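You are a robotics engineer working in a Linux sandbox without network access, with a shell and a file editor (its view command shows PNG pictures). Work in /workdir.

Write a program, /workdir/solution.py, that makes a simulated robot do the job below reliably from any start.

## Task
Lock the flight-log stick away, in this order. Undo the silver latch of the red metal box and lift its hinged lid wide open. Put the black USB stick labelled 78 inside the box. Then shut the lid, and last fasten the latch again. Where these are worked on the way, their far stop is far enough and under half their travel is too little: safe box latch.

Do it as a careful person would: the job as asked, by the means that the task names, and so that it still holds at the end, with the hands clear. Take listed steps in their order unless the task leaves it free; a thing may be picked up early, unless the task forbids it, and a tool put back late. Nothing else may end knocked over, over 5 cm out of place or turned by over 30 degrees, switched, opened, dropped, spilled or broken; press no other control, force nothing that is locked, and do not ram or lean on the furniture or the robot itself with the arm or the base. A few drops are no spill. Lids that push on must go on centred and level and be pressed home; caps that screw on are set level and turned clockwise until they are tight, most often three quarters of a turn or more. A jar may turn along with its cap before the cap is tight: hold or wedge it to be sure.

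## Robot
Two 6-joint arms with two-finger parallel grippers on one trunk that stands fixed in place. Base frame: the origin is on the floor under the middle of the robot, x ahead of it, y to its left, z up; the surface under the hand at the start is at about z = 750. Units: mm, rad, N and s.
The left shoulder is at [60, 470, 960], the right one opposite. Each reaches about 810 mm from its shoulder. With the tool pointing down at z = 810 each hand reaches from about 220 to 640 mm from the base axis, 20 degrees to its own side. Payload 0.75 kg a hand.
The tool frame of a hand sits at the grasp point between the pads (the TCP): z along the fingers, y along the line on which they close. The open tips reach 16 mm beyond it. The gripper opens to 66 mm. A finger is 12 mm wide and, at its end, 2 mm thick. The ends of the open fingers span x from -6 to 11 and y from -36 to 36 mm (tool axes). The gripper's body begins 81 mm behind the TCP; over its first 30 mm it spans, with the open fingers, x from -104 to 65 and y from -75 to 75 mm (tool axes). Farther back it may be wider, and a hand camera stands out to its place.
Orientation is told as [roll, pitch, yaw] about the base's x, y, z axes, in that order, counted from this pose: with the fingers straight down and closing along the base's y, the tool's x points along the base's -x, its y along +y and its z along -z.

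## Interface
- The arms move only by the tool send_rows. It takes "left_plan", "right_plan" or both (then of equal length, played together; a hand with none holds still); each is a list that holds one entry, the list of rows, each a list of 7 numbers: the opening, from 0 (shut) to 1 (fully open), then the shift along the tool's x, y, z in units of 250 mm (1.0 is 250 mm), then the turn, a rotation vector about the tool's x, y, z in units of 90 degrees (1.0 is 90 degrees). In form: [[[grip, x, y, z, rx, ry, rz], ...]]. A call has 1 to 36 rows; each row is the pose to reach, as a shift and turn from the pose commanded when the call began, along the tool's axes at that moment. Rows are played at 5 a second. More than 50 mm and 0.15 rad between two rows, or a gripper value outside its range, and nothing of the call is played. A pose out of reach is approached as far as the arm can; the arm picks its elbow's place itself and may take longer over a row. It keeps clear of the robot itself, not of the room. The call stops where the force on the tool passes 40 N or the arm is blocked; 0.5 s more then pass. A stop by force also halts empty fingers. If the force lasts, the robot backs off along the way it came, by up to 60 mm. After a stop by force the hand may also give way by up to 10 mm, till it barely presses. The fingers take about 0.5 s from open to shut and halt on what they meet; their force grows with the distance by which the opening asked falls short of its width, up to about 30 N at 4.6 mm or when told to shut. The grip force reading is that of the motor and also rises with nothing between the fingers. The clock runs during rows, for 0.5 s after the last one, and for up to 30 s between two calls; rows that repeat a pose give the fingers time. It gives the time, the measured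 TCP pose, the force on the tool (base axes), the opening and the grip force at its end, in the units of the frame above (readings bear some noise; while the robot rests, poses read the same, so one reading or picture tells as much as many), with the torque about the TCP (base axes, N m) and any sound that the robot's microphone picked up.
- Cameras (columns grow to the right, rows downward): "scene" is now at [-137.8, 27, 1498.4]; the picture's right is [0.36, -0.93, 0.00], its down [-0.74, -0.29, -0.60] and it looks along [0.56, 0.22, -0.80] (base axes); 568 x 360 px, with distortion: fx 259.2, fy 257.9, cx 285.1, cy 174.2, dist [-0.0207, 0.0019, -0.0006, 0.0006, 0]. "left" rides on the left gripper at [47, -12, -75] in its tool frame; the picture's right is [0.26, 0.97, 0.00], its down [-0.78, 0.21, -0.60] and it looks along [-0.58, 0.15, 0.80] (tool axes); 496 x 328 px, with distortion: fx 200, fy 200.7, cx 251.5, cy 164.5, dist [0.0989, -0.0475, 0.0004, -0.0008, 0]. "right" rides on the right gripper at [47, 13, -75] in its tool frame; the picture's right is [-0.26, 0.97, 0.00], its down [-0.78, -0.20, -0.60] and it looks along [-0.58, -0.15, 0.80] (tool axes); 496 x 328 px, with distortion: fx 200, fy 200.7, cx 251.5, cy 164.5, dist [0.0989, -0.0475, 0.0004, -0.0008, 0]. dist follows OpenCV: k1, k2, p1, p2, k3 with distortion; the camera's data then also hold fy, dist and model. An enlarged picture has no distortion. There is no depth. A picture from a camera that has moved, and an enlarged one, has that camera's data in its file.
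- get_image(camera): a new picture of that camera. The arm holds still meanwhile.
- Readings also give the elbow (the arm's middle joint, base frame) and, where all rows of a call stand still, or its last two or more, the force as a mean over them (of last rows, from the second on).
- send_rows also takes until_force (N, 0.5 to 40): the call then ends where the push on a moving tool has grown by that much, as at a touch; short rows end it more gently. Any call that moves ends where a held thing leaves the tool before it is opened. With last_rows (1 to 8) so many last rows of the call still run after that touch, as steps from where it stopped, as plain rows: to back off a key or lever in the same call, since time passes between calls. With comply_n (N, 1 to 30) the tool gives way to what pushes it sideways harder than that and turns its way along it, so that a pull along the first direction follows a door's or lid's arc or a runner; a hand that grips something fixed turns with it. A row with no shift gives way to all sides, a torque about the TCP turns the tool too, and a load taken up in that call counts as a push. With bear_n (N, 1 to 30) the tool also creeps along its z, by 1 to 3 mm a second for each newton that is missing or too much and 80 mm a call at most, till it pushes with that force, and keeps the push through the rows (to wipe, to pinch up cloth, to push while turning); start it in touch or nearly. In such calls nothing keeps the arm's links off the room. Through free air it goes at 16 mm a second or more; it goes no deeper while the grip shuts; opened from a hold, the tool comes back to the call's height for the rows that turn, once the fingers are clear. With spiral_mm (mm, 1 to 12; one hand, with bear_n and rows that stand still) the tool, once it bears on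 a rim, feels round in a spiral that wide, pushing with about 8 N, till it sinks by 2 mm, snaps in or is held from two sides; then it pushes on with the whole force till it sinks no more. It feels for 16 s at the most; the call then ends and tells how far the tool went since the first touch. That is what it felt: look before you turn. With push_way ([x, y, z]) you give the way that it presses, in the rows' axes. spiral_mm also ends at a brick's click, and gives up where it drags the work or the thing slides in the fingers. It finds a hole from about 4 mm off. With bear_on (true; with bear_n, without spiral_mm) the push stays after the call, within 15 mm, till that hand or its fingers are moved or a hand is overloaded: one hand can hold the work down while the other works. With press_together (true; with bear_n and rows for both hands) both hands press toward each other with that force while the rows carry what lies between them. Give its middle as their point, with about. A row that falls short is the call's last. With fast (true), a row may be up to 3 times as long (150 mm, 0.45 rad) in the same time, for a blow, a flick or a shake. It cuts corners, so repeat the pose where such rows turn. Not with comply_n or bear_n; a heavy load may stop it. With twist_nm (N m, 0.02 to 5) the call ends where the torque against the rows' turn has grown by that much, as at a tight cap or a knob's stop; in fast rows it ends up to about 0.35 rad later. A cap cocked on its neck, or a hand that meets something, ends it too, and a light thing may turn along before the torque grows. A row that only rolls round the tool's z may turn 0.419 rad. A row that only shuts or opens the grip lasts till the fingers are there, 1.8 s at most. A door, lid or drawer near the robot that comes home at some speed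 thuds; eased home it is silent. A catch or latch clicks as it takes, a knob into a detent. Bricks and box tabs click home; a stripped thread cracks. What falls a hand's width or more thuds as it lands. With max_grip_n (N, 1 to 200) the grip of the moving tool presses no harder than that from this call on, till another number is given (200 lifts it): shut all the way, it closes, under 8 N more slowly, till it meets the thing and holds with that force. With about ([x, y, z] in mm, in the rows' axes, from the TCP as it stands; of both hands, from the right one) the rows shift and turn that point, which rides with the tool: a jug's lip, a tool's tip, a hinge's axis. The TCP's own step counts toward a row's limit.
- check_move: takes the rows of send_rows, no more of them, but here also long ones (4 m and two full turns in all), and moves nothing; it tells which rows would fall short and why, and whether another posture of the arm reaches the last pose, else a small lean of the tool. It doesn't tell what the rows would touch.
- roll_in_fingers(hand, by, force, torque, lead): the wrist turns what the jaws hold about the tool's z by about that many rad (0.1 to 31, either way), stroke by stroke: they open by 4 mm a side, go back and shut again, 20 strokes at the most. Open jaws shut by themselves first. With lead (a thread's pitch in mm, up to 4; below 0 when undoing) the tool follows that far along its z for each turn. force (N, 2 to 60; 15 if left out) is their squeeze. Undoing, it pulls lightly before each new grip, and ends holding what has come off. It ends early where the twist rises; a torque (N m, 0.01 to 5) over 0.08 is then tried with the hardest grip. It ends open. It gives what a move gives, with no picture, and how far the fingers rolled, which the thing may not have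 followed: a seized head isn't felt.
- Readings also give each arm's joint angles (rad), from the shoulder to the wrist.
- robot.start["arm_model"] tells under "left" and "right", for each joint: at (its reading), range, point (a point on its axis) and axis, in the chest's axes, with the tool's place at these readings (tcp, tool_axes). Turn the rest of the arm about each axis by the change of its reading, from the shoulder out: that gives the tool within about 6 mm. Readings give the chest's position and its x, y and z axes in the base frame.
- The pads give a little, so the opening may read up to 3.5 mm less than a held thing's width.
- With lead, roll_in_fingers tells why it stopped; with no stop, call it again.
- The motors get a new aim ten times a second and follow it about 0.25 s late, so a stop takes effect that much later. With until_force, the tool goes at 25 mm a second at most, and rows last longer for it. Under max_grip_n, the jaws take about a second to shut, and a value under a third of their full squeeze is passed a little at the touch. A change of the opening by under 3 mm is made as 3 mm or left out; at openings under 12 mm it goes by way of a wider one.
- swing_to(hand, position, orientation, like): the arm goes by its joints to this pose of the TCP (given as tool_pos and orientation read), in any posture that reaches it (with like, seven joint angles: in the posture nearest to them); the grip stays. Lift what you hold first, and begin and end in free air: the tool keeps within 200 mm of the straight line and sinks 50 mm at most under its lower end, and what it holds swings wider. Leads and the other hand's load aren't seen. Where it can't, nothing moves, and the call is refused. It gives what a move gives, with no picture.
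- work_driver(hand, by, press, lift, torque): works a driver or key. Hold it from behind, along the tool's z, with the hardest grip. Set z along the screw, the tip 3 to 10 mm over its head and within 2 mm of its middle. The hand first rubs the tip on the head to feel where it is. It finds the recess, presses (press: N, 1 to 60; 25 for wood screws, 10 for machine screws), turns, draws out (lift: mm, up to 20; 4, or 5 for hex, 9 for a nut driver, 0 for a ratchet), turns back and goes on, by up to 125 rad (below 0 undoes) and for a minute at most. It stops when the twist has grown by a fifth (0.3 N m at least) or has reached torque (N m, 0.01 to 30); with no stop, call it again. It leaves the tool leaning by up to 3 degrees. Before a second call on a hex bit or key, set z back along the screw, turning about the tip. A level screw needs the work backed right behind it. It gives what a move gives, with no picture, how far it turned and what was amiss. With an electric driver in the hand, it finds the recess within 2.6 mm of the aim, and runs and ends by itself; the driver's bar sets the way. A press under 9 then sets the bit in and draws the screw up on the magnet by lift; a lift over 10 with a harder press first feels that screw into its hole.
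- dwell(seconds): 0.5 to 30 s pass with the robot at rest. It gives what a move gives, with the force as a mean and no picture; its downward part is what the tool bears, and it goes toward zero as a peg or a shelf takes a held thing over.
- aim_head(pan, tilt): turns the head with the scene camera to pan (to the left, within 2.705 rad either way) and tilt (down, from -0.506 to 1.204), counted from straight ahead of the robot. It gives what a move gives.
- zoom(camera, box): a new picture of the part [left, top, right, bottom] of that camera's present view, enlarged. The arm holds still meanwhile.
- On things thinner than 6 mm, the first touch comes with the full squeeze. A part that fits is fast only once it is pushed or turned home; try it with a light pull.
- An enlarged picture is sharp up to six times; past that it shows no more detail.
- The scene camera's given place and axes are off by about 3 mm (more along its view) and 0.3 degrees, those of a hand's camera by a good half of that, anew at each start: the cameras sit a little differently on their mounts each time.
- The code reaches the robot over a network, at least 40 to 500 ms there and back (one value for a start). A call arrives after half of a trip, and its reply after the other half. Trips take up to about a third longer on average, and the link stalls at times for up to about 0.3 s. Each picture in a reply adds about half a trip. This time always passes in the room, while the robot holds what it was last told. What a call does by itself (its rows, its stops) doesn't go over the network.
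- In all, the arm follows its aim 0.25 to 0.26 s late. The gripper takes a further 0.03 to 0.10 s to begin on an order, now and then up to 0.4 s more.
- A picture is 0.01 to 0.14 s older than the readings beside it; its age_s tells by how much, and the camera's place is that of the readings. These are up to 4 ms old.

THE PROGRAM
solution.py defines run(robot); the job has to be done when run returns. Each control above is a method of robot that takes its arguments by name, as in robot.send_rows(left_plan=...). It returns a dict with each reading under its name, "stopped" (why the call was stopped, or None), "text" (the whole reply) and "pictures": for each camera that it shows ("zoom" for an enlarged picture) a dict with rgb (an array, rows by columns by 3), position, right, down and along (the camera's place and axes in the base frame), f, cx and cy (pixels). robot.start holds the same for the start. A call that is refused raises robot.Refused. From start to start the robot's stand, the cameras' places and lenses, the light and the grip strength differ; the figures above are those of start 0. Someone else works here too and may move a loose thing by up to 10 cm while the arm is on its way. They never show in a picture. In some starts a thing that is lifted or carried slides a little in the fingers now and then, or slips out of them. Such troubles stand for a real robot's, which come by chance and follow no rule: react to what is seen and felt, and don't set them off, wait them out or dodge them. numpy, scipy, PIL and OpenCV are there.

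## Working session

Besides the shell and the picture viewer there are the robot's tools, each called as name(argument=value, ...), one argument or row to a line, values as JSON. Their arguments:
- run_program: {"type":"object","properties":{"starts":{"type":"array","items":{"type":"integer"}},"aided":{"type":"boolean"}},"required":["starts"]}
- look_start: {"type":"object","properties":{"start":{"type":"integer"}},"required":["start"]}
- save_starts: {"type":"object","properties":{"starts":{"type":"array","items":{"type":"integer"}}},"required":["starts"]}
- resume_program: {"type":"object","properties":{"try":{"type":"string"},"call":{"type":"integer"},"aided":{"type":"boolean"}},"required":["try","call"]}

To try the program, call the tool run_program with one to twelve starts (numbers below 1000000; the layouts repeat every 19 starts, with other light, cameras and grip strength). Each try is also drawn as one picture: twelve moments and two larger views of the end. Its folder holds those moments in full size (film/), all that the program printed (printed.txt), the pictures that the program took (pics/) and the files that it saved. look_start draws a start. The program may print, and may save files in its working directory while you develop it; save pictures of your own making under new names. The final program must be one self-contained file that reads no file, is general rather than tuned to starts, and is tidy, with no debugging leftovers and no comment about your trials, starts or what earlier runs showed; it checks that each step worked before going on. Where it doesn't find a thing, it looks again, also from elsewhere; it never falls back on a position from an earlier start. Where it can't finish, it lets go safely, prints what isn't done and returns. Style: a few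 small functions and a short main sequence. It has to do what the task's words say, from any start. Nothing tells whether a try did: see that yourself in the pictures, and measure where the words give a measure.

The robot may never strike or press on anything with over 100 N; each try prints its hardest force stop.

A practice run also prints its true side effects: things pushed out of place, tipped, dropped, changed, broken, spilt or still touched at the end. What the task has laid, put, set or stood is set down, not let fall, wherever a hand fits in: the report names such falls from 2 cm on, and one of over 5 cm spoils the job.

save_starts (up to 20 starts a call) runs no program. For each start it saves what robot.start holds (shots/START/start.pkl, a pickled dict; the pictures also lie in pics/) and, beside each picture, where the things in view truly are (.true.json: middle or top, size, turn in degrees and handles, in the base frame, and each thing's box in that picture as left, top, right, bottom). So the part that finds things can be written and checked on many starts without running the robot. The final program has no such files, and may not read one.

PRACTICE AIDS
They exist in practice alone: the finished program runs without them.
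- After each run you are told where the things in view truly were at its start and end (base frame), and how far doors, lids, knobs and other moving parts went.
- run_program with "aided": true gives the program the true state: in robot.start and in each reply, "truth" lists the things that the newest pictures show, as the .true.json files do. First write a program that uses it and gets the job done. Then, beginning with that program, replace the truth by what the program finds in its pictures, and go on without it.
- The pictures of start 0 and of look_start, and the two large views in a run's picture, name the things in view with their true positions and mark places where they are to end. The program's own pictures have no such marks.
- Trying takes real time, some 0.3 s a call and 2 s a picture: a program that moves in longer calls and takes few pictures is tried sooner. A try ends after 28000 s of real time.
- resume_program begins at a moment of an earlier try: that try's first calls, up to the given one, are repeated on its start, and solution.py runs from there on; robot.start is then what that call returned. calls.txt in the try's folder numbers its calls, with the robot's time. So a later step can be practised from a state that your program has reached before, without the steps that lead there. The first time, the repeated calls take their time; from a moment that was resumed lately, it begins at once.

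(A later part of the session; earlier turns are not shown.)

```bash
cd /workdir; sed -n 1,330p dev/main.py
```

```text
"""Lock the flight-log stick away: unlatch and open the red box, put the stick in, shut and latch the box.

Poses are 4 x 4 matrices in the base frame; lengths are in mm and angles in degrees.
"""
import itertools

import cv2
import numpy as np
from numpy.linalg import inv, norm
from scipy.ndimage import map_coordinates
from scipy.optimize import least_squares
from scipy.spatial.transform import Rotation

TABLE = 750.0

# The box in its own frame: origin in the middle of the rim, x towards the hinge, z up.
BODY = np.array([[-85, -140, -100], [85, 140, 0]])
LID = np.array([[-87, -142, 0], [87, 142, 3]])
HINGE, LID_OPEN, HANDLE = (88, 0, 0), 100, (-79, 12, 33)
LATCH, LATCH_OPEN = (-98, -90, 5), -90

# The stick in its own frame: origin in the middle of the top of its body, x towards the plug, z up.
STICK_THICKNESS = 9
LABEL = np.array([[2, -7, 0], [22, -7, 0], [22, 7, 0], [2, 7, 0]])

JOINT_LAG = np.array([0.003, 0.014, 0, 0.008, 0, 0.004, 0])  # rad by which friction holds each joint back
RIGHT_SHOULDER = np.array([60, -470, 960])
OPENING = 56  # of the fingers as they go for the stick


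class Failed(Exception):
    """A step of the job could not be done."""


# ---------------------------------------------------------------- poses

def shift(x=0, y=0, z=0):
    pose = np.eye(4)
    pose[:3, 3] = x, y, z
    return pose


def turn(x=0, y=0, z=0, about=(0, 0, 0)):
    pose = np.eye(4)
    pose[:3, :3] = Rotation.from_rotvec(np.radians([x, y, z])).as_matrix()
    return shift(*about) @ pose @ shift(*np.negative(about))


def apply(pose, points):
    return np.asarray(points, float) @ pose[:3, :3].T + pose[:3, 3]


def place(pose):
    return pose[:3, 3]


def angles(pose):
    return np.degrees(Rotation.from_matrix(pose[:3, :3]).as_rotvec())


def bearing(pose):
    return np.degrees(np.arctan2(pose[1, 0], pose[0, 0]))


def gap(a, b):
    """Shift and turn that lead from pose a to pose b."""
    return np.r_[place(b) - place(a), angles(b @ inv(a))]


def nudge(pose, by):
    """The shift and turn `by`, taken about the origin of `pose`, as a motion of the base frame."""
    return shift(*by[:3]) @ turn(*by[3:], about=place(pose))


DOWN = turn(y=180)
REST = {'left': shift(250, 420, 1120) @ DOWN, 'right': shift(280, -450, 1120) @ DOWN}


# ---------------------------------------------------------------- seeing

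class Picture:
    def __init__(self, reply, motion=np.eye(4)):
        data, = reply['pictures'].values()
        self.rgb, self.focal = data['rgb'], data['f']
        self.lens = (np.array([[data['f'], 0, data['cx']], [0, data.get('fy', data['f']), data['cy']], [0, 0, 1.]]),
                     np.array(data.get('dist', np.zeros(5)), float))
        axes = Rotation.from_matrix(np.c_[data['right'], data['down'], data['along']])
        self.pose = motion @ shift(*data['position']) @ turn(*np.degrees(axes.as_rotvec()))

    def rays(self, pixels):
        """Unit directions in the camera's axes."""
        flat = cv2.undistortPoints(np.reshape(pixels, (-1, 1, 2)).astype(float), *self.lens)[:, 0]
        rays = np.c_[flat, np.ones(len(flat))]
        return rays / norm(rays, axis=1, keepdims=True)

    def pixels(self, points):
        points = apply(inv(self.pose), np.reshape(points, (-1, 3)))
        pixels = cv2.projectPoints(points, np.zeros(3), np.zeros(3), *self.lens)[0][:, 0]
        pixels[norm(points[:, :2], axis=1) > 1.5 * points[:, 2]] = -9
        return pixels

    def colours(self, points):
        pixels = self.pixels(points).astype(np.float32).reshape(*points.shape[:2], 2)
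        return cv2.remap(self.rgb, pixels, None, cv2.INTER_LINEAR).astype(np.float32)

    def plan(self, frame, width, height, scale):
        """View from straight above of the xy plane of `frame`, with `scale` pixels to the mm."""
        x, y = np.meshgrid(*[(np.arange(size * scale) + 0.5) / scale - size / 2 for size in (width, height)])
        return self.colours(apply(frame, np.dstack([x, -y, 0 * x])))


def on_level(camera, rays, height):
    """Where rays of a camera meet the level plane at that height."""
    rays = rays @ camera[:3, :3].T
    return place(camera) + rays * (height - camera[2, 3]) / rays[:, 2:]


def enlarged(robot, camera, overview, point, times):
    size = np.array(overview.rgb.shape[1::-1])
    half = size / times / 2
    middle = np.clip(overview.pixels(point)[0], half, size - half)
    return robot.zoom(camera=camera, box=[int(v) for v in (*(middle - half), *(middle + half))])


def is_red(rgb):
    r, g, b = cv2.split(np.log(rgb + 4))
    return np.uint8(r - g - 0.7 * (g - b) > 0.27)


def red_outline(picture):
    """Rays to the edge of the large red patches, found to a fraction of a pixel."""
    rgb = picture.rgb.astype(np.float32)
    red = cv2.morphologyEx(is_red(cv2.GaussianBlur(rgb, (0, 0), 1)), cv2.MORPH_OPEN, np.ones((3, 3)))
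    red = cv2.morphologyEx(red, cv2.MORPH_CLOSE, np.ones((9, 9)))
    patches = cv2.findContours(red, cv2.RETR_EXTERNAL, cv2.CHAIN_APPROX_NONE)[0]
    least = max(400, 0.15 * max(map(cv2.contourArea, patches), default=0))
    patches = [p[:, 0].astype(float) for p in patches if cv2.contourArea(p) >= least]
    if not patches:
        return None
    edge = np.vstack(patches)[::2]
    across = np.vstack([np.roll(p, -3, 0) - np.roll(p, 3, 0) for p in patches])[::2, ::-1] * (-1, 1)
    across /= norm(across, axis=1, keepdims=True) + 1e-9
    probes = edge[:, None] + np.linspace(-3.5, 3.5, 15)[:, None] * across[:, None]
    colour = np.dstack([map_coordinates(c, probes.T[::-1], order=1, cval=np.nan).T for c in cv2.split(rgb)])
    inner, outer = colour[:, :2].mean(1, keepdims=True), colour[:, -2:].mean(1, keepdims=True)
    share = ((colour - outer) * (inner - outer)).sum(2) / (((inner - outer) ** 2).sum(2) + 1e-9)
    edge += across * (share.clip(-0.2, 1.2).mean(1, keepdims=True) - 0.5) * 7.5
    edge = edge[outer[:, 0, 0] > 0.5 * inner[:, 0, 0]]  # where the dark robot hides the box there is no true edge
    return picture.rays(edge) if len(edge) > 40 else None


CORNERS = np.array(list(itertools.product((0, 1), repeat=3)))
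EDGES = np.array([(i, j) for i, j in itertools.combinations(range(8), 2) if abs(CORNERS[i] - CORNERS[j]).sum() == 1])


def outside(rays, pose, block):
    """The angle in rad by which each ray passes outside a block."""
    corners = apply(pose, block[CORNERS, [0, 1, 2]])
    sides = np.cross(corners[EDGES[:, 0]], corners[EDGES[:, 1]])
    sides = np.vstack([sides, -sides]) / np.tile(norm(sides, axis=1), 2)[:, None]
    sides = sides[(sides @ corners.T).max(1) < 1e-6]
    return (rays @ sides.T).max(1, initial=-1)


def fit_outline(picture, model, spread):
    """Find the changes for which model(changes) = (camera, box, lid angle) explains the red outline.

    Returns them with the share of the outline that they explain.
    """
    rays, changes = red_outline(picture), np.zeros(len(spread))
    if rays is None:
        return changes, 0

    def miss(changes):
        camera, box, lid = model(changes)
        body = inv(camera) @ box
        return picture.focal * np.minimum(outside(rays, body, BODY), outside(rays, body @ turn(y=lid, about=HINGE), LID))

    def cost(changes, pixels):
        misses = miss(changes)
        weight = np.where(misses > 0, 2, -1)
        return np.r_[weight * np.sqrt(np.log1p((misses / weight / pixels) ** 2)), 2 * changes / spread]

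    for pixels in (20, 8, 3, 1):
        changes = least_squares(cost, changes, x_scale=spread, max_nfev=15, args=(pixels,)).x
    return changes, np.mean(1 / (1 + miss(changes) ** 2))


def find_box(robot):
    """The box's pose and the angle of its lid, from the scene camera."""
    for pan in (0.1, 0.5, -0.4):
        robot.aim_head(pan=pan, tilt=0.9)
        overview = Picture(robot.get_image(camera='scene'))
        rays = red_outline(overview)
        if rays is None:
            continue
        outline = on_level(overview.pose, rays, TABLE + 100)
        front = np.percentile(outline[:, 0], 5)
        box = shift(front + 135, np.median(outline[outline[:, 0] < front + 250, 1]), TABLE + 100)
        picture = Picture(enlarged(robot, 'scene', overview, apply(box, (0, 0, 30)), 2.2))
        lid = LID_OPEN
        for _ in range(2):
            changes, share = fit_outline(picture, lambda c: (picture.pose, box @ shift(*c[:2]) @ turn(z=c[2]), lid),
                                         np.array([50, 50, 20]))
            box = box @ shift(*changes[:2]) @ turn(z=changes[2])
            raised_lid = picture.plan(box @ turn(y=LID_OPEN, about=HINGE) @ shift(-15), 120, 260, 0.2)
            lid = LID_OPEN if is_red(raised_lid).mean() > 0.15 else 0
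        if share > 0.3:
            return box, lid
    raise Failed('the red box was not found')


def latch_angle(picture, box):
    """The turn of the latch at which its tongue looks most like bare metal."""
    tongue = np.array([(x, y, 4) for x in range(17, 28) for y in range(-7, 8)])
    turns = np.arange(LATCH_OPEN - 10, 11, 2)
    colours = picture.colours(np.array([apply(box @ shift(*LATCH) @ turn(z=a), tongue) for a in turns])) + 4
    return turns[np.log(colours[..., 0] / colours[..., 1]).mean(1).argmin()]


def labelled_face():
    """The white 78 on black at 10 pixels to the mm, and the place of its middle along the stick."""
    ring = np.array([(np.cos(a), np.sin(a)) for a in np.linspace(0, 2 * np.pi, 40)])
    seven = np.array([(41, 36), (109, 36), (107, 48), (88, 72), (72, 102), (63, 128), (60, 145)])
    strokes = [np.int32(s.round()) for s in (seven, ring * (29.5, 27) + (173, 59), ring * (34, 30) + (173, 115))]
    return cv2.polylines(np.zeros((180, 250), np.float32), strokes, False, 255, 17), 12


def blank_face():
    """The same for a stick that lies label down: a dark bar on a light ground."""
    return np.pad(np.zeros((220, 600), np.float32), 80, constant_values=255), 0


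def find_face(picture, near, reach, face):
    """Rays to the corners of the label's place if that face of the stick shows within reach of the pose `near`."""
    drawing, middle = face()
    coarse, fine = (cv2.resize(drawing, None, fx=f, fy=f, interpolation=cv2.INTER_AREA) for f in (0.1, 0.4))
    size, coarse = np.array(coarse.shape[::-1]), cv2.GaussianBlur(coarse, (0, 0), 0.8)
    plan = cv2.pyrDown(picture.plan(near, 2 * reach, 2 * reach, 2)[..., 0])
    grain = np.float32(np.indices(plan.shape).sum(0) % 2 * 12)  # keeps faint patterns from matching
    matches = []
    for angle in range(-180, 180, 10) if face is labelled_face else range(-90, 90, 10):
        turned = cv2.warpAffine(plan, cv2.getRotationMatrix2D((reach - 0.5, reach - 0.5), -angle, 1), plan.shape)
        _, score, _, corner = cv2.minMaxLoc(cv2.matchTemplate(turned + grain, coarse, cv2.TM_CCOEFF_NORMED))
        matches.append((score, angle, *(corner + size / 2 - reach) * (1, -1)))
    score, angle, x, y = max(matches)
    frame = near @ turn(z=angle) @ shift(x, y)
    try:
        likeness, warp = cv2.findTransformECC(
            cv2.GaussianBlur(fine, (0, 0), 1.5), picture.plan(frame, *size + 10, 4)[..., 0],
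            np.float32([[1, 0, 20], [0, 1, 20]]), cv2.MOTION_AFFINE if face is labelled_face else cv2.MOTION_EUCLIDEAN,
            (3, 60, 1e-5), None, 5)
    except cv2.error:
        return None
    if score < 0.7 or likeness < 0.8:
        return None
    corners = ((LABEL[:, :2] - (middle, 0)) * (4, -4) + 2 * size - 0.5) @ warp[:, :2].T + warp[:, 2] - 2 * size - 19.5
    return picture.rays(picture.pixels(apply(frame, np.c_[corners / (4, -4), np.zeros(4)])))


def stick_pose(camera, rays, height):
    corners = on_level(camera, rays, height)
    along = corners[1] + corners[2] - corners[0] - corners[3]
    return shift(*corners.mean(0)) @ turn(z=np.degrees(np.arctan2(along[1], along[0]))) @ shift(*-LABEL.mean(0))


# ---------------------------------------------------------------- moving

class Hand:
    """One arm. `error` is the shift and turn from where its motors read to where the tool truly is."""

    def __init__(self, robot, side):
        self.robot, self.side, Hand.reply = robot, side, robot.start
        self.opening, self.error, self.joint_ways = 66, np.zeros(6), np.zeros(7)

    def read(self, name):
        return np.array(self.reply[f'{self.side}_{name}'])

    def pose(self):
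        axes = Rotation.from_euler('xyz', self.read('orientation'))
        reading = shift(*self.read('tool_pos')) @ turn(*np.degrees(axes.as_rotvec())) @ DOWN
        return nudge(reading, self.error) @ reading

    def jacobian(self, joints):
        model, pose, points, axes = self.robot.start['arm_model'][self.side], np.eye(4), [], []
        for point, axis, change in zip(model['point'], np.array(model['axis']), joints - model['at']):
            points.append(apply(pose, point))
            axes.append(pose[:3, :3] @ axis)
            pose = pose @ turn(*np.degrees(axis * change), about=point)
        return np.c_[np.cross(axes, apply(pose, model['tcp']) - points), np.degrees(axes)].T

    def play(self, path, **options):
        """Pass through the poses, leading each joint by its lag. False if the robot stopped on the way."""
        start = last = self.pose()
        joints, rows = self.read('joint angles'), []
        jacobian = self.jacobian(joints)
        lead = jacobian @ (JOINT_LAG * self.joint_ways)
        for pose in path:
            step = np.linalg.pinv(jacobian) @ gap(last, pose)
            joints, last, self.joint_ways = joints + step, pose, np.clip(self.joint_ways + step / 0.003, -1, 1)
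            jacobian = self.jacobian(joints)
            change = gap(start, pose) + jacobian @ (JOINT_LAG * self.joint_ways) - lead
            tool_axes = (turn(*-self.error[3:]) @ start)[:3, :3]
            rows.append([self.opening / 66, *change[:3] @ tool_axes / 250, *change[3:] @ start[:3, :3] / 90])
        Hand.reply = self.robot.send_rows(**{f'{self.side}_plan': [np.array(rows).tolist()]}, **options)
        return not self.reply['stopped']

    def move(self, goal, within=None, step=25):
        """Go straight to a pose and, given a tolerance, settle there. False if something was in the way."""
        for _ in range(4):
            start = self.pose()
            way = gap(start, goal)
            count = int(max(norm(way[:3]) / step, norm(way[3:]) / 5.5)) + 1
            if not self.play([nudge(start, way * k / count) @ start for k in range(1, min(count, 36) + 1)]):
                return False
            miss = norm(gap(self.pose(), goal)[:3])
            if count <= 36 and (within is None or miss < within or miss > 20):
                break
        return within is None or miss < within + 4

    def bear_down(self, force, path=()):
        """Feel down for what lies under the fingers, then pass through the poses while pressing on it."""
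        return self.play([self.pose()] * 5 + list(path), bear_n=force, push_way=(-self.pose()[2, :3]).tolist())

    def fingers(self, opening, force=22):
        """Open or shut the fingers and return the width that they come to."""
        self.opening = opening
        self.play([self.pose()] * 3, max_grip_n=force)
        return self.width()
```

```bash
cd /workdir; sed -n 330,700p dev/main.py
```

```text
    def width(self):
        return float(self.read('gripper_width'))

    def has_stick(self):
        return self.opening == 0 and 7.5 < self.width() < 26

    def picture(self, point=None):
        """What the hand's camera sees, enlarged about a point if one is given."""
        motion = nudge(shift(*self.read('tool_pos')), self.error)
        picture = Picture(self.robot.get_image(camera=self.side), motion)
        return picture if point is None else Picture(enlarged(self.robot, self.side, picture, point, 2), motion)

    def rest(self):
        if self.pose()[2, 3] < TABLE + 170:
            self.move(shift(z=TABLE + 190 - self.pose()[2, 3]) @ self.pose())
        if norm(gap(self.pose(), REST[self.side])) > 25:
            self.move(REST[self.side])


# ---------------------------------------------------------------- the box

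def face_box(hand):
    """Bring the hand over the latch and true it up by the box's outline. Returns the box, lid and latch angles."""
    hand.opening = 66
    for _ in range(4):
        box, lid = find_box(hand.robot)
        for height in (150, 70):
            hand.move(box @ shift(*LATCH) @ shift(z=height) @ DOWN, within=3)
            picture, tool = hand.picture(), hand.pose()
            changes, share = fit_outline(picture, lambda c: (nudge(tool, c) @ picture.pose, box, lid),
                                         np.repeat([10, 6], 3))
            if share < 0.35 or norm(changes[:3]) > height / 6:
                break
            hand.error = hand.error + changes
        else:
            return box, lid, latch_angle(hand.picture(apply(box, LATCH)), box)
    raise Failed('the hand could not make out the box')


def set_latch(hand, goal):
    for tries_left in range(3, -1, -1):
        box, lid, angle = face_box(hand)
        if abs(angle - goal) <= 12:
            return
        if not tries_left:
            raise Failed('the latch could not be turned')
        knob = box @ shift(*LATCH) @ turn(z=angle) @ shift(z=25) @ DOWN
        hand.opening = 26
        if hand.move(shift(z=22) @ knob, within=1.5) and hand.move(knob, within=1.5, step=10):
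            if 1.5 < hand.fingers(0) < 9:
                sweep = goal - angle + 6 * np.sign(goal - angle)
                hand.move(turn(z=sweep, about=place(hand.pose())) @ hand.pose())
            hand.fingers(20)
        hand.move(shift(z=60) @ hand.pose())


def handle_grasp(box, lid):
    """The tool on the lid's handle, leaning towards its shoulder and away from the lid's edge."""
    bar = apply(turn(y=lid, about=HINGE), HANDLE)
    return box @ shift(*bar) @ turn(y=lid / 10) @ turn(x=-25) @ turn(z=-90) @ DOWN @ shift(z=-4)


def set_lid(hand, goal):
    box, lid = find_box(hand.robot)
    for _ in range(4):
        grasp = handle_grasp(box, lid)
        hand.opening = 26
        hand.move(shift(z=max(0, grasp[2, 3] + 70 - hand.pose()[2, 3])) @ hand.pose())
        hand.move(shift(z=70) @ grasp)
        if hand.move(shift(z=30) @ grasp, within=3) and hand.move(grasp, within=3, step=12):
            holding = 1.5 < hand.fingers(0) < 9
            play = shift(*gap(grasp, hand.pose())[:3])
            eased = (1 - np.cos(np.linspace(0, np.pi, 49)[1:])) / 2
            end = goal if goal else -2.5  # in shutting, the lid is pressed lightly home
            for part in np.array_split(lid + (end - lid) * eased, 4):
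                holding = holding and hand.play([play @ handle_grasp(box, a) for a in part]) and hand.width() > 1.5
            hand.fingers(20)
        hand.move(shift(z=75) @ hand.pose(), within=8)
        hand.move(shift(*apply(box, LATCH)[:2], max(hand.pose()[2, 3], box[2, 3] + 150)) @ DOWN)
        hand.rest()
        if find_box(hand.robot)[1] == goal:
            return
        box, lid, _ = face_box(hand)
    raise Failed('the lid could not be moved')


# ---------------------------------------------------------------- the stick

# Blocks, each given by two corners, that hold the hand (tool axes) and what stands in its way.
HAND = [((-7, -32, -5), (11, 32, 16)), ((-13, -46, -35), (15, 46, -5)), ((-20, -62, -81), (20, 62, -35)),  # fingers
        ((-30, -75, -110), (30, 75, -81)), ((-104, -22, -135), (-30, 22, -86)),  # rails, motor
        ((35, -28, -98), (65, 28, -66)), ((-35, -35, -240), (35, 35, -110))]  # camera, wrist
HAND_POINTS = np.vstack([list(itertools.product(*np.linspace(low, high, 5).T)) for low, high in HAND])
ROBOT_BASE = [((-500, -700, 790), (181, 700, 818))]
DRONE = shift(270, -270, -100) @ turn(z=-45)
SURROUNDINGS = [  # frames as seen from the box, with their blocks
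    (shift(), [((-87, -142, -100), (87, 142, 0)), ((-110, -120, -20), (-85, -80, 23)),  # box, latch
               ((83, -142, 0), (120, 142, 175)), ((40, -236, -45), (290, -195, 5)),  # lid, arm of the drone
               ((298, -560, -100), (380, -385, -17)), ((330, -560, -17), (350, -400, 80))]),  # receiver, aerials
    (DRONE, [((0, 0, 50), (74, 90, 95)), ((27, -15, 58), (42, 0, 72)),  # computer, plug
             ((25, -10, 95), (74, 90, 190)), ((33, -42, 122), (70, 0, 160)),  # body, transmitter
             ((-230, -164, 50), (-163, -97, 135)), ((-204, -138, 135), (-189, -123, 161))]),  # motor, shaft
    (DRONE @ shift(52, -49, 134) @ turn(x=35), [((-15, -7, -5), (7, 7, 205)), ((-43, -28, 205), (13, 28, 262))])]  # aerial
HANDOVER = shift(282, -178, TABLE + 70) @ turn(z=127)  # the stick's pose where both hands reach it


def tool_at(tips, yaw, lean):
    """The tool with its fingertips at that place; a positive lean raises the side with the camera."""
    return shift(*tips) @ turn(z=yaw) @ turn(y=lean) @ DOWN @ shift(z=-16)


def clearance(points, blocks):
    low, high = np.array(blocks).transpose(1, 0, 2)
    beyond = np.maximum(low - points[:, None], points[:, None] - high)
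    return (norm(beyond.clip(0), axis=2) + beyond.max(2).clip(None, 0)).min()


def ways_to(stick):
    """Poses astride the stick's near end, and poses with one fingertip over it, from which to draw it out."""
    for end, skew, lean in itertools.product((1, -1), range(-84, 85, 12), (38, 26)):
        yaw = (bearing(stick) + skew + 90 * end + 270) % 360 - 180
        if not -170 < yaw < 100:
            continue
        if abs(skew) < 40:
            tips = apply(stick, (end * (0.2 * abs(skew) - 13), 0, 4 - STICK_THICKNESS))
            yield tool_at(tips, yaw, lean), True, 0.1 * abs(skew) + 0.3 * (38 - lean)
        for along, finger in itertools.product((-20, 0, 20), (-1, 1)):
            over = tool_at(apply(stick, (along, 0, 3)), yaw, lean)
            yield over @ shift(7, finger * (OPENING / 2 + 1), 4), False, 14


def plan_fetch(stick, desk, tried):
    """The right hand's best way to the stick, unlike those that were tried: the pose and whether it is a grasp."""
    def merit(way):
        pose, _, cost = way
        wrist = apply(pose, (0, 0, -200)) - RIGHT_SHOULDER
        if np.degrees(np.arctan2(wrist[1], wrist[0])) - bearing(pose @ DOWN) > 170:
            return -np.inf  # beyond the range of the last joint
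        points = np.vstack([apply(pose @ shift(z=-back), HAND_POINTS) for back in (0, 40, 115)])
        room = min(16, clearance(points, ROBOT_BASE),
                   *(clearance(apply(inv(desk @ frame), points), blocks) for frame, blocks in SURROUNDINGS))
        cost += 2 * max(0, 6 - room) + 0.3 * max(0, norm(wrist) - 555)
        return room - cost - 12 * sum(norm(gap(pose, old)) < 20 for old in tried)

    return max(ways_to(stick), key=merit)[:2]


def true_up(hand, stick, sightings):
    """Correct the hand's error so that all its sightings of the label agree with the stick's pose."""
    label = apply(stick, LABEL)

    def cost(error):
        terms = [(error - hand.error) / np.repeat([12, 4], 3)]
        for age, (tool, camera, rays) in enumerate(reversed(sightings)):
            miss = (on_level(nudge(tool, error) @ camera, rays, stick[2, 3]) - label)[:, :2]
            terms += [miss.mean(0) / (0.5 + 0.5 * age), (miss - miss.mean(0)).ravel() / (0.3 + 0.2 * age)]
        return np.concatenate(terms)

    hand.error = least_squares(cost, hand.error).x


def close_in(hand, pose, stick, face):
    """Near the pose along the tool's axis, look by look. False if blocked or if the stick is not where it was."""
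    hand.opening, sightings = OPENING, []
    for back in (115, 70, 42):
        if not hand.move(pose @ shift(z=-back), within=3):
            return False
        picture, reading = hand.picture(place(stick)), shift(*hand.read('tool_pos'))
        rays = find_face(picture, stick, 75, face)
        if rays is None or norm(gap(stick, stick_pose(picture.pose, rays, stick[2, 3]))) > 8 + back / 4:
            return False
        sightings.append((reading, inv(nudge(reading, hand.error)) @ picture.pose, rays))
        true_up(hand, stick, sightings)
    return True


def fetch(right, stick, face, desk, tried):
    """Grip the stick or, where there is no room for that, draw it out. True if the hand has it."""
    pose, is_grasp = plan_fetch(stick, desk, tried)
    tried.append(pose)
    gate = shift(*apply(desk, (-20, -470, 50)) - place(pose)) @ pose
    right.opening = OPENING
    right.move(gate)
    if close_in(right, pose, stick, face) and right.move(pose @ shift(z=-12), within=2, step=10) and right.move(pose, step=6):
        if is_grasp:
            right.bear_down(2)
            right.fingers(0, force=14)
            if right.has_stick():
                return True
            right.fingers(OPENING)
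        else:
            backwards = -pose[:2, 2] / norm(pose[:2, 2])
            right.bear_down(1.5, [shift(*backwards * way) @ right.pose() for way in (0, 0, 0, *range(4, 64, 4))])
    if norm(gap(right.pose(), pose)[:3]) < 100:
        right.move(pose @ shift(z=-115))
    right.move(gate)
    return False


def carry(hand, way):
    """Take the stick through the poses. False if something was in the way or the stick was lost."""
    return all(hand.has_stick() and hand.move(pose, within=4, step=20) for pose in way) and hand.has_stick()


def let_go(hand):
    """Lay down the stick if the hand has it, then open the fingers and draw back."""
    for _ in range(3):
        if hand.has_stick():
            hand.move(shift(z=min(0, TABLE + 25 - hand.pose()[2, 3])) @ hand.pose(), step=10)
            hand.bear_down(2)
    hand.fingers(36)
    hand.move(shift(z=8) @ hand.pose() @ shift(z=-35), step=15)


def hand_over(right, left, stick, face):
    """Pass the stick, which the right hand has just gripped, to the left. True if the left has it."""
    yaw = bearing(HANDOVER) - 180
    give, take = tool_at(apply(HANDOVER, (-13, 0, -5)), yaw, 38), tool_at(apply(HANDOVER, (18, 0, -12)), yaw, -34)
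    plug_ahead = right.pose()[:3, 2] @ stick[:3, 0] > 0
    lifted, error_at_box = shift(z=6) @ right.pose() @ shift(z=-36), left.error
    if carry(right, [lifted, shift(60, -90, -10) @ give, give]):
        close_in(left, take, HANDOVER @ turn(z=0 if plug_ahead else 180), labelled_face)
        if right.has_stick() and left.move(take, within=2, step=10):
            left.fingers(0, force=14)
        if left.has_stick():
            right.fingers(40)
            right.move(right.pose() @ shift(z=-50))
        else:
            left.opening = OPENING
            left.move(take @ shift(z=-115))
    left.error = error_at_box
    if right.has_stick():
        let_go(right)
    right.move(shift(30, -90, 50) @ right.pose())
    return left.has_stick()


def put_in(left, box):
    """Lay the stick on the middle of the box's floor."""
    floor = tool_at(apply(box, (-6, 0, -94)), bearing(box) - 90, 0)
    above = shift(z=145) @ floor
    if carry(left, [shift(-15, 30, 70) @ left.pose(), shift(-45, -160) @ above, above, shift(z=40) @ floor]):
        left.move(floor, step=5)
        left.opening = 36
    let_go(left)


def find_stick(left, right, desk, last):
    """The stick's pose and upper face, looked for from where it was last outwards, by one camera after the other."""
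    spots = [shift(x, y, TABLE + 2 + STICK_THICKNESS) for x in (560, 230) for y in (-130, 170, -430, 470)]
    if last is not None:
        spots = [shift(*place(last)[:2], spots[0][2, 3]), *sorted(spots, key=lambda spot: norm(gap(spot, last)[:3]))]
    for hand, stand in ((None, None), (right, tool_at((270, -150, TABLE + 150), 0, 30)),
                        (left, tool_at(apply(desk, (-90, -70, 130)), 0, 0)),
                        (right, tool_at(apply(desk, (110, -370, 20)), -115, 38))):
        left.rest()
        right.rest()
        if hand:
            hand.opening = 66
            hand.move(shift(-100, 0, 20) @ stand)
            hand.move(stand)
        overview = None if hand else Picture(left.robot.get_image(camera='scene'))
        for spot in spots:
            if hand and norm(gap(stand, spot)[:3]) > 330:
                continue
            picture = hand.picture(place(spot)) if hand else Picture(enlarged(left.robot, 'scene', overview, place(spot), 4.5))
            for face in (labelled_face, blank_face)[:1 if last is None else 2]:
                rays = find_face(picture, spot, 260, face)
                if rays is not None:
                    return stick_pose(picture.pose, rays, spot[2, 3]), face
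        if hand:
            hand.move(shift(-100, 0, 20) @ stand)
    raise Failed('the stick was not found')


def stow_stick(left, right, desk):
    """The right hand fetches the stick and passes it to the left, which can reach the floor of the box."""
    stick, tried = None, []
    for _ in range(14):
        stick, face = find_stick(left, right, desk, stick)
        box, _ = find_box(left.robot)
        if (abs(apply(inv(box), place(stick))[:2]) < BODY[1, :2]).all():
            return
        left.rest()
        if fetch(right, stick, face, desk, tried):
            passed, stick = hand_over(right, left, stick, face), HANDOVER
            if passed:
                put_in(left, box)
                stick = box
    raise Failed('the stick could not be put into the box')


def run(robot):
    left, right = Hand(robot, 'left'), Hand(robot, 'right')
    right.rest()
    desk = shift(*place(find_box(robot)[0]))
    set_latch(left, LATCH_OPEN)
    set_lid(left, LID_OPEN)
    stow_stick(left, right, desk)
    set_lid(left, 0)
    set_latch(left, 0)
    left.rest()
```

```bash
cd /workdir; cat dev/dbg.py; echo ------; cat dev/s4.py; echo -----; cat dev/ev.py; echo ----; cat dev/sl.sh
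```

```text
# ======== development logging (not part of the solution)
import pickle as _pk, builtins as _b, time as _t
np.set_printoptions(suppress=True,linewidth=220,precision=1)
_lf=open('log.txt','w'); _S={'n':0,'log':[],'truth':{},'t':0}
def _p(*a): _b.print('%3d'%_S['n'],*a,file=_lf,flush=True)
class _Logged:
    def __init__(s,robot): s._r=robot; s.start=robot.start; s.Refused=robot.Refused; _S['log'].append(('start',{},robot.start))
    def __getattr__(s,n):
        f=getattr(s._r,n)
        def g(**kw):
            r=f(**kw); _S['n']+=1; _S['log'].append((n,kw,r))
            for t in r.get('truth',[]):
                if t['name'] in ('usb stick','battery safe box','safe box latch','safe box lid') and 'centre' in t:
                    v=round(t['now']) if 'now' in t else (t['centre'],t['yaw'],t['tilt'])
                    if _S['truth'].get(t['name'])!=v: _S['truth'][t['name']]=v; _p('      TRUE',t['name'],v)
            return r
        return g
def _wrap(name,show):
    f=globals()[name]
    def g(*a,**k):
        t=_t.process_time(); r=f(*a,**k); _p('   ',name,*show(r,*a,**k),'(%.1fs)'%(_t.process_time()-t)); return r
    globals()[name]=g
def _P(T): return None if T is None else np.r_[place(T),bearing(T)]
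_play=Hand.play
def _play2(s,path,**k):
    r=_play(s,path,**k); P=s.pose(); e=gap(path[-1],P)
    extra=[l for l in s.reply['text'].split('\n') if l.startswith('heard')]
    _p(s.side[0],s.reply['t'],'n%d'%len(path),place(P).round(),'e',e[:3],'%.1f'%norm(e[3:]),'F',s.read('wrist_force').round().astype(int),'w',s.width(),(s.reply['stopped'] or '')[:110],*extra); return r
Hand.play=_play2
_wrap('find_box',lambda r,*a:(_P(r[0]),'lid %.1f'%r[1]))
_fit=fit_outline
def fit_outline(p,m,s):
    r=_fit(p,m,s)
    _p('    fit',r[0],'%.2f'%r[1])
    return r
_wrap('latch_angle',lambda r,*a:(r,))
_wrap('find_face',lambda r,p,near,reach,face:(face.__name__[:3],None if r is None else _P(stick_pose(p.pose,r,near[2,3])),))
_wrap('true_up',lambda r,h,*a:(h.error,))
_wrap('face_box',lambda r,h,*a:(h.error,))
for _n in ('fetch','close_in','hand_over','carry'): _wrap(_n,lambda r,*a:(r,))
_wrap('plan_fetch',lambda r,*a:('grasp' if r[1] else 'drag',apply(r[0],(0,0,16)),'yaw %.0f lean %.0f'%(bearing(r[0]@DOWN),np.degrees(np.arccos(-r[0][2,2])))))
_run=run
def run(robot):
    robot=_Logged(robot)
    try: (globals().get('_main') or _run)(robot)
    finally: _pk.dump(_S['log'],open('log.pkl','wb'))
------

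def _main(robot):
    if 'arm_model' not in robot.start: robot.start['arm_model']=_pk.load(open('/workdir/shots/0/start.pkl','rb'))['arm_model']
    left,right=Hand(robot,'left'),Hand(robot,'right')
    desk=shift(*place(find_box(robot)[0])); stick,tried=None,[]
    for _ in range(4):
        stick,face=find_stick(left,right,desk,stick)
        if fetch(right,stick,face,desk,tried):
            right.move(shift(z=6) @ right.pose() @ shift(z=-36)); right.move(shift(-120,-60,0)@right.pose()); return
-----
"""one line per stick event: who moved it, width, from->to"""
import sys,re,glob
for d in sys.argv[1:]:
    L=open(d+'/log.txt').read().split('\n'); prev=None; out=[]; lastw={'l':66,'r':66}
    for i,l in enumerate(L):
        m=re.match(r'\s*(\d+)\s+TRUE usb stick \(\[(.*?)\], (.*?), (.*?)\)',l)
        if m:
            p=[round(float(v)) for v in m[2].split(',')]+[round(float(m[3])),int(m[4])]
            mv=next((x for x in L[i:i+5] if re.match(r'\s*%s [lr] '%m[1],x)),None)
            w=float(re.search(r' w (\S+)',mv)[1]) if mv else 99
            if prev and (w>30 or w<12) and abs(p[0]-prev[0])+abs(p[1]-prev[1])+abs(p[2]-prev[2])>8: out.append('%s:%s %s %s->%s'%(m[1],mv[4] if mv else '-','MOVED' if w>30 else 'LOST',prev,p))
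            prev=p
        if 'fetch False' in l: out.append('pickF@'+l[:3].strip())
        if 'stopped' in l and 'held thing' not in l: out.append('stop@'+l[:3].strip())
        if 'thud' in l: out.append('thud@'+l[:3].strip())
    print(d.split('/')[-1],' '.join(out)[:600])
----
#!/bin/bash
# stick-phase part of a log
awk '/find_face/{f=1} f' runs/$1/log.txt | grep -v '  fit \[' | cut -c1-${3:-125} | head -${2:-80}
```

resume_program(
  try="011_start7",
  call=66,
  aided=true,
)

```text
start 7: the program ran to its end; ended at 197 s after 83 calls; force stops 0; side effects: none; picture: runs/016_start7/film.png
truly, at the start (base frame, mm): safe box latch middle [227.0, 130.0, 861.0], turned to 0.0 degrees (shut 0.0, open 90.0); safe box lid middle [318.0, 220.0, 853.0], turned to -0.0 degrees (shut 0.0, open 100.0); usb stick middle [544.0, -105.0, 758.0], turned -4.0 degrees; battery safe box middle [309.0, 220.0, 802.0], turned -90.0 degrees; aisle side propeller middle [551.0, -490.0, 870.0], turned -90.0 degrees; aisle side small motor middle [557.0, -506.0, 857.0], turned to 0.0 degrees (shut 0.0, open 360.0); blue parts tray middle [495.0, 370.0, 759.0], turned -90.0 degrees; propeller nut middle [359.0, -3.0, 907.0], turned -90.0 degrees; yellow parts tray middle [495.0, 230.0, 759.0], turned -90.0 degrees
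truly, at the end (base frame, mm): safe box latch middle [219.0, 124.0, 861.0], turned to 90.0 degrees (shut 0.0, open 90.0); safe box lid middle [424.0, 220.0, 938.0], turned to 100.0 degrees (shut 0.0, open 100.0); usb stick middle [600.0, -86.0, 758.0], turned 11.0 degrees; battery safe box top [317.0, 219.0, 753.0], turned -90.0 degrees; propeller nut middle [384.0, -8.0, 911.0], turned -88.0 degrees; aisle side heavy motor middle [383.0, -8.0, 864.0], turned to -0.0 degrees (shut 0.0, open 360.0); receiver record button middle [629.0, -287.0, 771.0], slid to -0.0 (shut 0.0, open 1.0); video receiver middle [645.0, -225.0, 793.0], turned -90.0 degrees; phone middle [635.0, -373.0, 828.0], turned -94.0 degrees; marker sheet middle [622.0, -334.0, 753.0], its own corners [[585.0, -156.0, 753.0], [467.0, -428.0, 753.0], [659.0, -512.0, 753.0], [778.0, -240.0, 753.0]], 100% lying open; aisle side propeller middle [551.0, -490.0, 870.0], turned -90.0 degrees; aisle side small motor middle [557.0, -506.0, 857.0], turned to -0.0 degrees (shut 0.0, open 360.0); inner whip aerial middle [668.0, -266.0, 875.0], turned to -0.0 degrees (shut 0.0, open 75.0); outer whip aerial middle [668.0, -190.0, 877.0], turned to -0.0 degrees (shut 0.0, open 75.0); battery safe box middle [307.0, 219.0, 802.0], turned -90.0 degrees; microfibre cloth middle [303.0, 648.0, 753.0], its own corners [[189.0, 744.0, 753.0], [204.0, 540.0, 753.0], [410.0, 555.0, 753.0], [394.0, 759.0, 754.0]], 100% lying open
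truly, parts that move: safe box latch turns from 0 (shut) to 90 (open) degrees: 0 at the start, 0 to 90 on the way, 90 at the end; safe box lid turns from 0 (shut) to 100 (open) degrees: -0 at the start, -0 to 100 on the way, 100 at the end; aisle side small motor turns from 0 (shut) to 360 (open) degrees: 0 at the start, 0 to 0 on the way, -0 at the end; aisle side heavy motor turns from 0 (shut) to 360 (open) degrees: -0 at the start, -0 to -0 on the way, -0 at the end; outer heavy motor turns from 0 (shut) to 360 (open) degrees: -0 at the start, -0 to -0 on the way, -0 at the end; outer whip aerial turns from 0 (shut) to 75 (open) degrees: -0 at the start, -0 to -0 on the way, -0 at the end; inner whip aerial turns from 0 (shut) to 75 (open) degrees: -0 at the start, -0 to -0 on the way, -0 at the end; inner heavy motor turns from 0 (shut) to 360 (open) degrees: -0 at the start, -0 to -0 on the way, 0 at the end
```

```bash
cd /workdir; grep -v '  fit \[' runs/016_start7/log.txt | cut -c1-140 | head -120
```

```text
  1       TRUE safe box latch 90
  1       TRUE safe box lid 100
  1       TRUE usb stick ([603.0, -82.0, 758.0], 11.0, 90)
  1       TRUE battery safe box ([307.0, 219.0, 802.0], -90.0, 0)
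  3     find_box [319.5 218.7 850.    0.4] lid 100.0 (0.2s)
  5     find_face lab [607.7 -89.2 761.  102.1] (0.9s)
  5     plan_fetch drag [576.8 -55.9 765.2] yaw -102 lean 38 (1.0s)
  6 r 86.5 n20 [ 301. -254.  905.] e [ 1.3 -2.4  4.7] 1.7 F [ 3 -1  7] w 56.1 
  7 r 89.4 n12 [ 552. -133.  860.] e [-8.7  2.  -8.7] 1.7 F [-28 -11   4] w 56.3 
  8 r 90.2 n1 [ 556. -132.  859.] e [-3.9  2.9 -9.3] 1.4 F [-29  -7   1] w 56.1 
  9 r 90.9 n1 [ 560. -133.  860.] e [-0.7  1.9 -8.3] 0.8 F [12 12 -6] w 56.1 
 10 r 91.7 n1 [ 559. -134.  862.] e [-1.1  1.1 -6.7] 0.8 F [ 20  17 -11] w 56.1 
 12     find_face lab [607.4 -87.3 761.  101. ] (0.1s)
 12     true_up [ 2.7 -3.7 -0.1  0.5  0.8  1.2] (0.0s)
 13 r 93.0 n2 [ 584. -128.  855.] e [ 18.2 -20.6  21.6] 2.8 F [-27 -23   4] w 56.1 
 13     close_in False (0.1s)
 14 r 94.0 n2 [ 560. -132.  855.] e [ -0.5   2.6 -12.9] 1.5 F [23  7 -8] w 56.1 
 15 r 96.9 n12 [ 300. -249.  909.] e [0.2 2.1 8.8] 2.2 F [11  6 -2] w 56.1 
 15     fetch False (1.2s)
 16 r 97.9 n2 [ 298. -251.  939.] e [-1.3 -1.4 -0.6] 0.3 F [ -1   0 -11] w 56.1 
 17 r 102.4 n20 [ 278. -452. 1118.] e [-2.1 -1.8 -2.3] 1.2 F [  0   0 -10] w 56.1 
 19     find_face lab [607.7 -89.2 761.  102.1] (0.9s)
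 19     plan_fetch drag [588.9 -65.7 765.2] yaw -126 lean 38 (1.1s)
 20 r 110.0 n24 [ 302. -254.  898.] e [ 2.6 -2.5 -1.6] 1.7 F [4 0 6] w 56.1 
 21 r 112.7 n11 [ 541. -133.  860.] e [-0.9 -2.2 -8. ] 0.6 F [-15  -9   1] w 56.1 
 22 r 113.5 n1 [ 542. -131.  863.] e [ 0.  -0.  -5.3] 0.5 F [-2 -1 -7] w 56.1 
 23 r 114.2 n1 [ 542. -131.  868.] e [ 0.6  0.4 -0. ] 0.1 F [18 10 -6] w 56.1 
 25     find_face lab [609.  -85.2 761.  102.6] (0.0s)
 25     true_up [ 5.2 -5.5 -4.5  0.7  2.   0.9] (0.0s)
 26 r 115.4 n2 [ 558. -108.  839.] e [-0.2  0.2  5.9] 0.6 F [-16 -10   4] w 56.1 
 27 r 116.2 n1 [ 560. -108.  834.] e [1.9 1.  0.8] 0.3 F [-18 -10   3] w 56.1 
 29     find_face lab [607.6 -89.1 761.  102.1] (0.1s)
 29     true_up [ 5.8 -6.  -4.5  0.9  2.4  0.9] (0.0s)
 30 r 117.4 n2 [566. -95. 810.] e [-1.5 -0.5 -0.8] 0.5 F [-15 -10   4] w 56.1 
 32     find_face lab [608.  -89.1 761.  102. ] (0.1s)
 32     true_up [ 5.3 -6.1 -4.5  1.   2.2  0.9] (0.0s)
 32     close_in True (0.3s)
 33 r 119.0 n4 [579. -80. 786.] e [ 0.4 -0.6 -1.2] 0.3 F [-18 -12   5] w 56.1 
 34 r 119.9 n2 [583. -74. 778.] e [-0.2 -0.2  0. ] 0.4 F [-20 -15   4] w 56.1 
 35       TRUE usb stick ([602.0, -86.0, 758.0], 12.0, 90)
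 35 r 125.1 n23 [ 556. -115.  764.] e [  7.9   7.7 -13.9] 2.0 F [15 12 -4] w 56.1 
 36 r 126.7 n5 [ 537. -137.  846.] e [ -4.6  -5.9 -22. ] 1.9 F [15  9 -7] w 56.1 
 37 r 129.4 n11 [ 302. -250.  910.] e [ 2.   0.9 10. ] 1.2 F [ 9  8 -4] w 56.1 
 37     fetch False (1.5s)
 38 r 130.4 n2 [ 299. -251.  937.] e [-2.9 -0.4 -2.8] 0.5 F [  0   2 -11] w 56.1 
 39 r 135.7 n24 [ 278. -453. 1116.] e [-2.1 -3.2 -3.9] 1.3 F [  1   2 -11] w 56.1 
 41     find_face lab [606.3 -92.8 761.  101.6] (0.9s)
 41     plan_fetch drag [591.8 -88.8 765.2] yaw -126 lean 38 (1.0s)
 42 r 143.2 n24 [ 303. -253.  899.] e [ 3.2 -1.7 -0.6] 1.8 F [ 3 -1  5] w 56.1 
 43 r 146.0 n11 [ 543. -157.  861.] e [-1.3 -2.9 -7.8] 0.8 F [-16  -8   1] w 56.1 
 44 r 146.7 n1 [ 544. -154.  863.] e [ 0.2 -0.8 -5.2] 0.6 F [-5 -3 -8] w 56.1 
 45 r 147.5 n1 [ 543. -152.  866.] e [-0.8  1.9 -1.9] 0.4 F [11  7 -6] w 56.1 
 47     find_face lab [606.3 -92.6 761.  102. ] (0.1s)
 47     true_up [ 6.1 -6.1 -5.4  1.3  2.6  0.7] (0.0s)
 48 r 148.7 n2 [ 562. -131.  839.] e [1.5 0.7 6.1] 0.9 F [-13  -8   5] w 56.1 
 49 r 149.5 n1 [ 562. -131.  834.] e [1.5 0.9 1.1] 0.4 F [-14  -9   3] w 56.1 
 51     find_face lab [606.3 -93.4 761.  101.7] (0.1s)
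 51     true_up [ 6.  -5.2 -4.1  0.8  2.7  0.5] (0.0s)
 52 r 150.7 n2 [ 570. -119.  810.] e [-0.9 -1.1 -0.5] 0.4 F [-15 -10   5] w 56.1 
 54     find_face lab [606.4 -93.2 761.  101.7] (0.1s)
 54     true_up [ 5.8 -4.7 -3.4  0.5  2.7  0.4] (0.0s)
 54     close_in True (0.3s)
 55 r 152.3 n4 [ 582. -102.  787.] e [ 0.5  0.3 -0.6] 0.2 F [-16 -10   6] w 56.1 
 56 r 153.3 n2 [586. -97. 777.] e [ 0.1 -0.2 -0.3] 0.4 F [-18 -10   6] w 56.1 
 57       TRUE usb stick ([600.0, -86.0, 758.0], 11.0, 90)
 57 r 158.4 n23 [ 558. -138.  763.] e [  7.9   7.2 -14.1] 1.7 F [14 10 -3] w 56.1 
 58 r 160.0 n5 [ 539. -160.  848.] e [ -5.2  -5.9 -20.6] 2.1 F [16  8 -8] w 56.1 
 59 r 162.7 n11 [ 301. -251.  904.] e [ 1.9 -0.2  4.2] 1.1 F [11  7 -1] w 56.1 
 59     fetch False (1.4s)
 60 r 163.7 n2 [ 298. -252.  940.] e [-3.5 -0.1 -0.1] 0.5 F [ -1   2 -11] w 56.1 
 61 r 169.1 n24 [ 279. -453. 1116.] e [-1.4 -2.7 -4.3] 1.4 F [  1   2 -10] w 56.1 
 63     find_face lab [604.8 -92.9 761.  101.2] (1.0s)
 63     plan_fetch drag [582.2 -98.3 765.2] yaw -103 lean 38 (1.0s)
 64 r 175.9 n20 [ 303. -253.  899.] e [ 3.7 -1.5 -1.2] 1.5 F [ 4 -1  7] w 56.1 
 65 r 178.7 n11 [ 563. -181.  860.] e [-1.7 -3.8 -8. ] 0.4 F [-19  -6   1] w 56.1 
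 66 r 179.6 n1 [ 564. -176.  864.] e [-0.4  1.4 -4.4] 0.6 F [-5 -2 -7] w 56.1 
 67 r 180.4 n1 [ 565. -178.  865.] e [ 0.9 -0.6 -3.4] 0.4 F [20  9 -4] w 56.1 
 68 r 181.1 n1 [ 564. -177.  869.] e [-0.4 -0.2  0.3] 0.3 F [21  8 -4] w 56.1 
 70     find_face lab [603.7 -98.  761.  100.8] (0.1s)
 70     true_up [ 6.5 -3.9 -1.3  1.4  2.3  1.1] (0.0s)
 71 r 182.5 n2 [ 576. -158.  838.] e [ 5.5 -8.   5.1] 0.8 F [-20 -15   3] w 56.1 
 72 r 183.3 n1 [ 572. -151.  834.] e [ 1.5 -1.5  0.8] 0.5 F [-16 -15   4] w 56.1 
 74     find_face lab [605.4 -92.3 761.  101.3] (0.1s)
 74     true_up [ 5.4 -4.7 -2.6  1.9  1.8  1. ] (0.0s)
 75 r 184.5 n2 [ 568. -123.  812.] e [-6.4 10.2  1.4] 1.1 F [-19  -9   3] w 56.1 
 76 r 185.2 n1 [ 575. -133.  812.] e [ 1.  -0.1  0.6] 0.2 F [-22  -9   3] w 56.1 
 78     find_face lab [604.9 -93.3 761.  101. ] (0.1s)
 78     true_up [ 5.1 -4.3 -1.7  1.5  1.7  1. ] (0.0s)
 78     close_in True (0.3s)
 79 r 186.8 n4 [ 578. -115.  786.] e [ 0.1 -0.4 -0.8] 0.4 F [-19 -11   4] w 56.1 
 80 r 187.7 n2 [ 579. -107.  777.] e [-1.1  0.4 -0.9] 0.1 F [-19 -11   5] w 56.1 
 81 r 192.9 n23 [ 569. -153.  763.] e [  3.   12.9 -13.6] 1.8 F [18 14  2] w 56.1 
 82 r 194.6 n5 [ 559. -189.  843.] e [ -5.7 -11.7 -25. ] 2.8 F [-5 -1 -8] w 56.1 
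 83 r 197.3 n11 [ 304. -251.  903.] e [ 4.5 -0.1  2.6] 2.3 F [13  4 -2] w 56.1 
 83     fetch False (1.4s)
```

View /workdir/runs/016_start7/film.png

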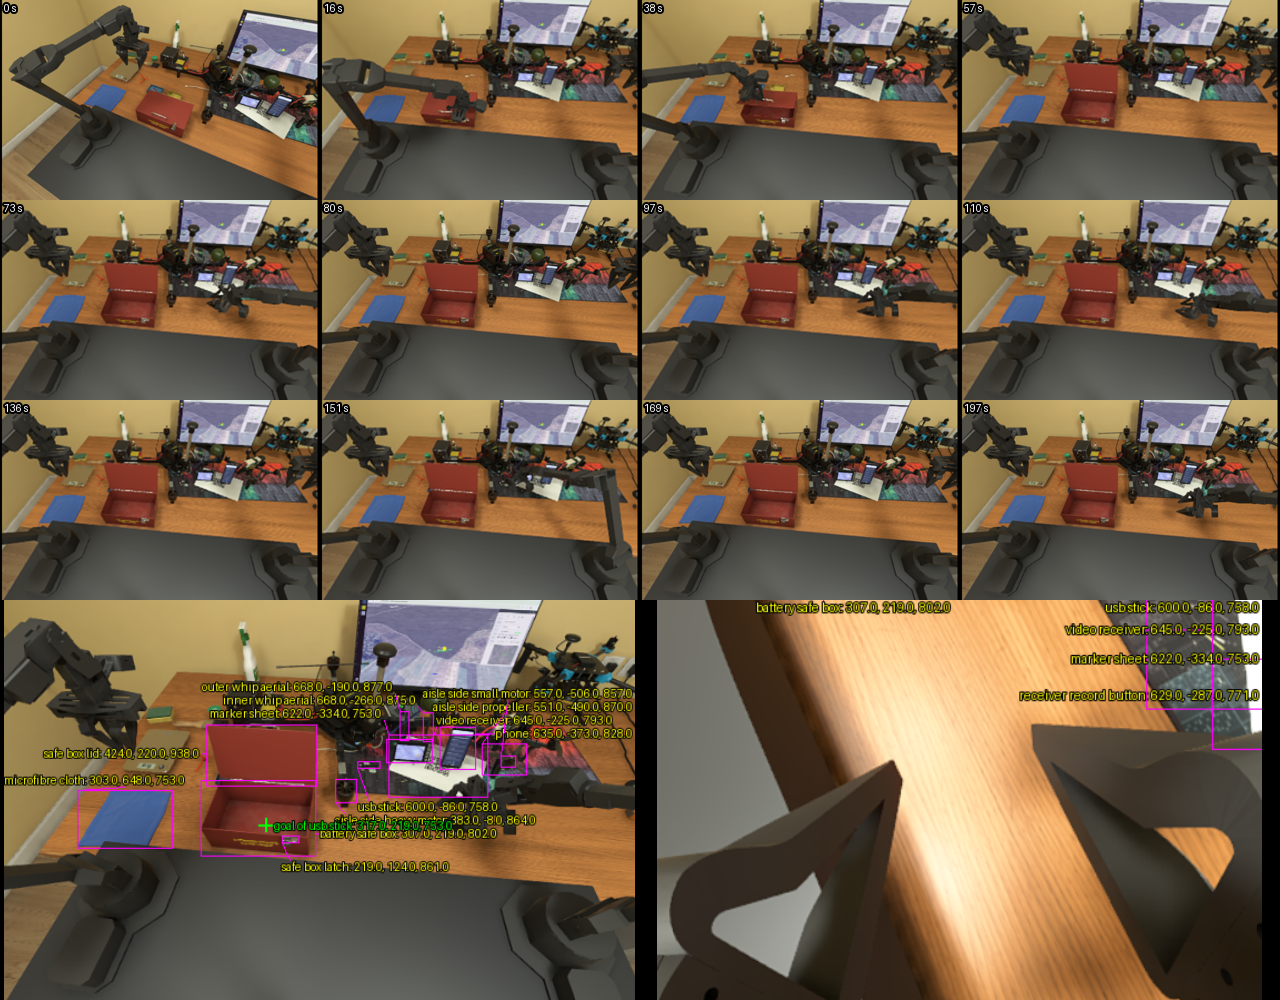

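```bash
cd /workdir; ls runs/016_start7/pics | grep png | head -60; cat mont.py
```

```text
082_scene.png
083_zoom.png
084_scene.png
085_zoom.png
093_right.png
094_zoom.png
102_scene.png
103_zoom.png
109_right.png
110_zoom.png
114_right.png
115_zoom.png
117_right.png
118_zoom.png
128_scene.png
129_zoom.png
135_right.png
136_zoom.png
139_right.png
140_zoom.png
142_right.png
144_zoom.png
154_scene.png
155_zoom.png
162_right.png
163_zoom.png
166_right.png
167_zoom.png
170_right.png
171_zoom.png
import sys
from PIL import Image, ImageDraw
def mont(files,out,cols=2,scale=1.0):
    ims=[Image.open(f).convert('RGB') for f in files]
    w=int(max(i.width for i in ims)*scale); h=int(max(i.height for i in ims)*scale)
    M=Image.new('RGB',(w*cols,h*((len(ims)+cols-1)//cols)))
    for k,(i,f) in enumerate(zip(ims,files)):
        i=i.resize((int(i.width*scale),int(i.height*scale)),Image.LANCZOS)
        ImageDraw.Draw(i).text((3,3),'/'.join(f.split('/')[-3::2]),fill=(0,255,0))
        M.paste(i,((k%cols)*w,(k//cols)*h))
    M.save(out)
if __name__=='__main__':
    mont(sys.argv[3:],'/tmp/m.png',int(sys.argv[1]),float(sys.argv[2]))
```

```bash
cd /workdir/runs/016_start7/pics; python3 ../../../mont.py 2 1.3 085_zoom.png 117_right.png 142_right.png 170_right.png
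```

```text
(no output)
```

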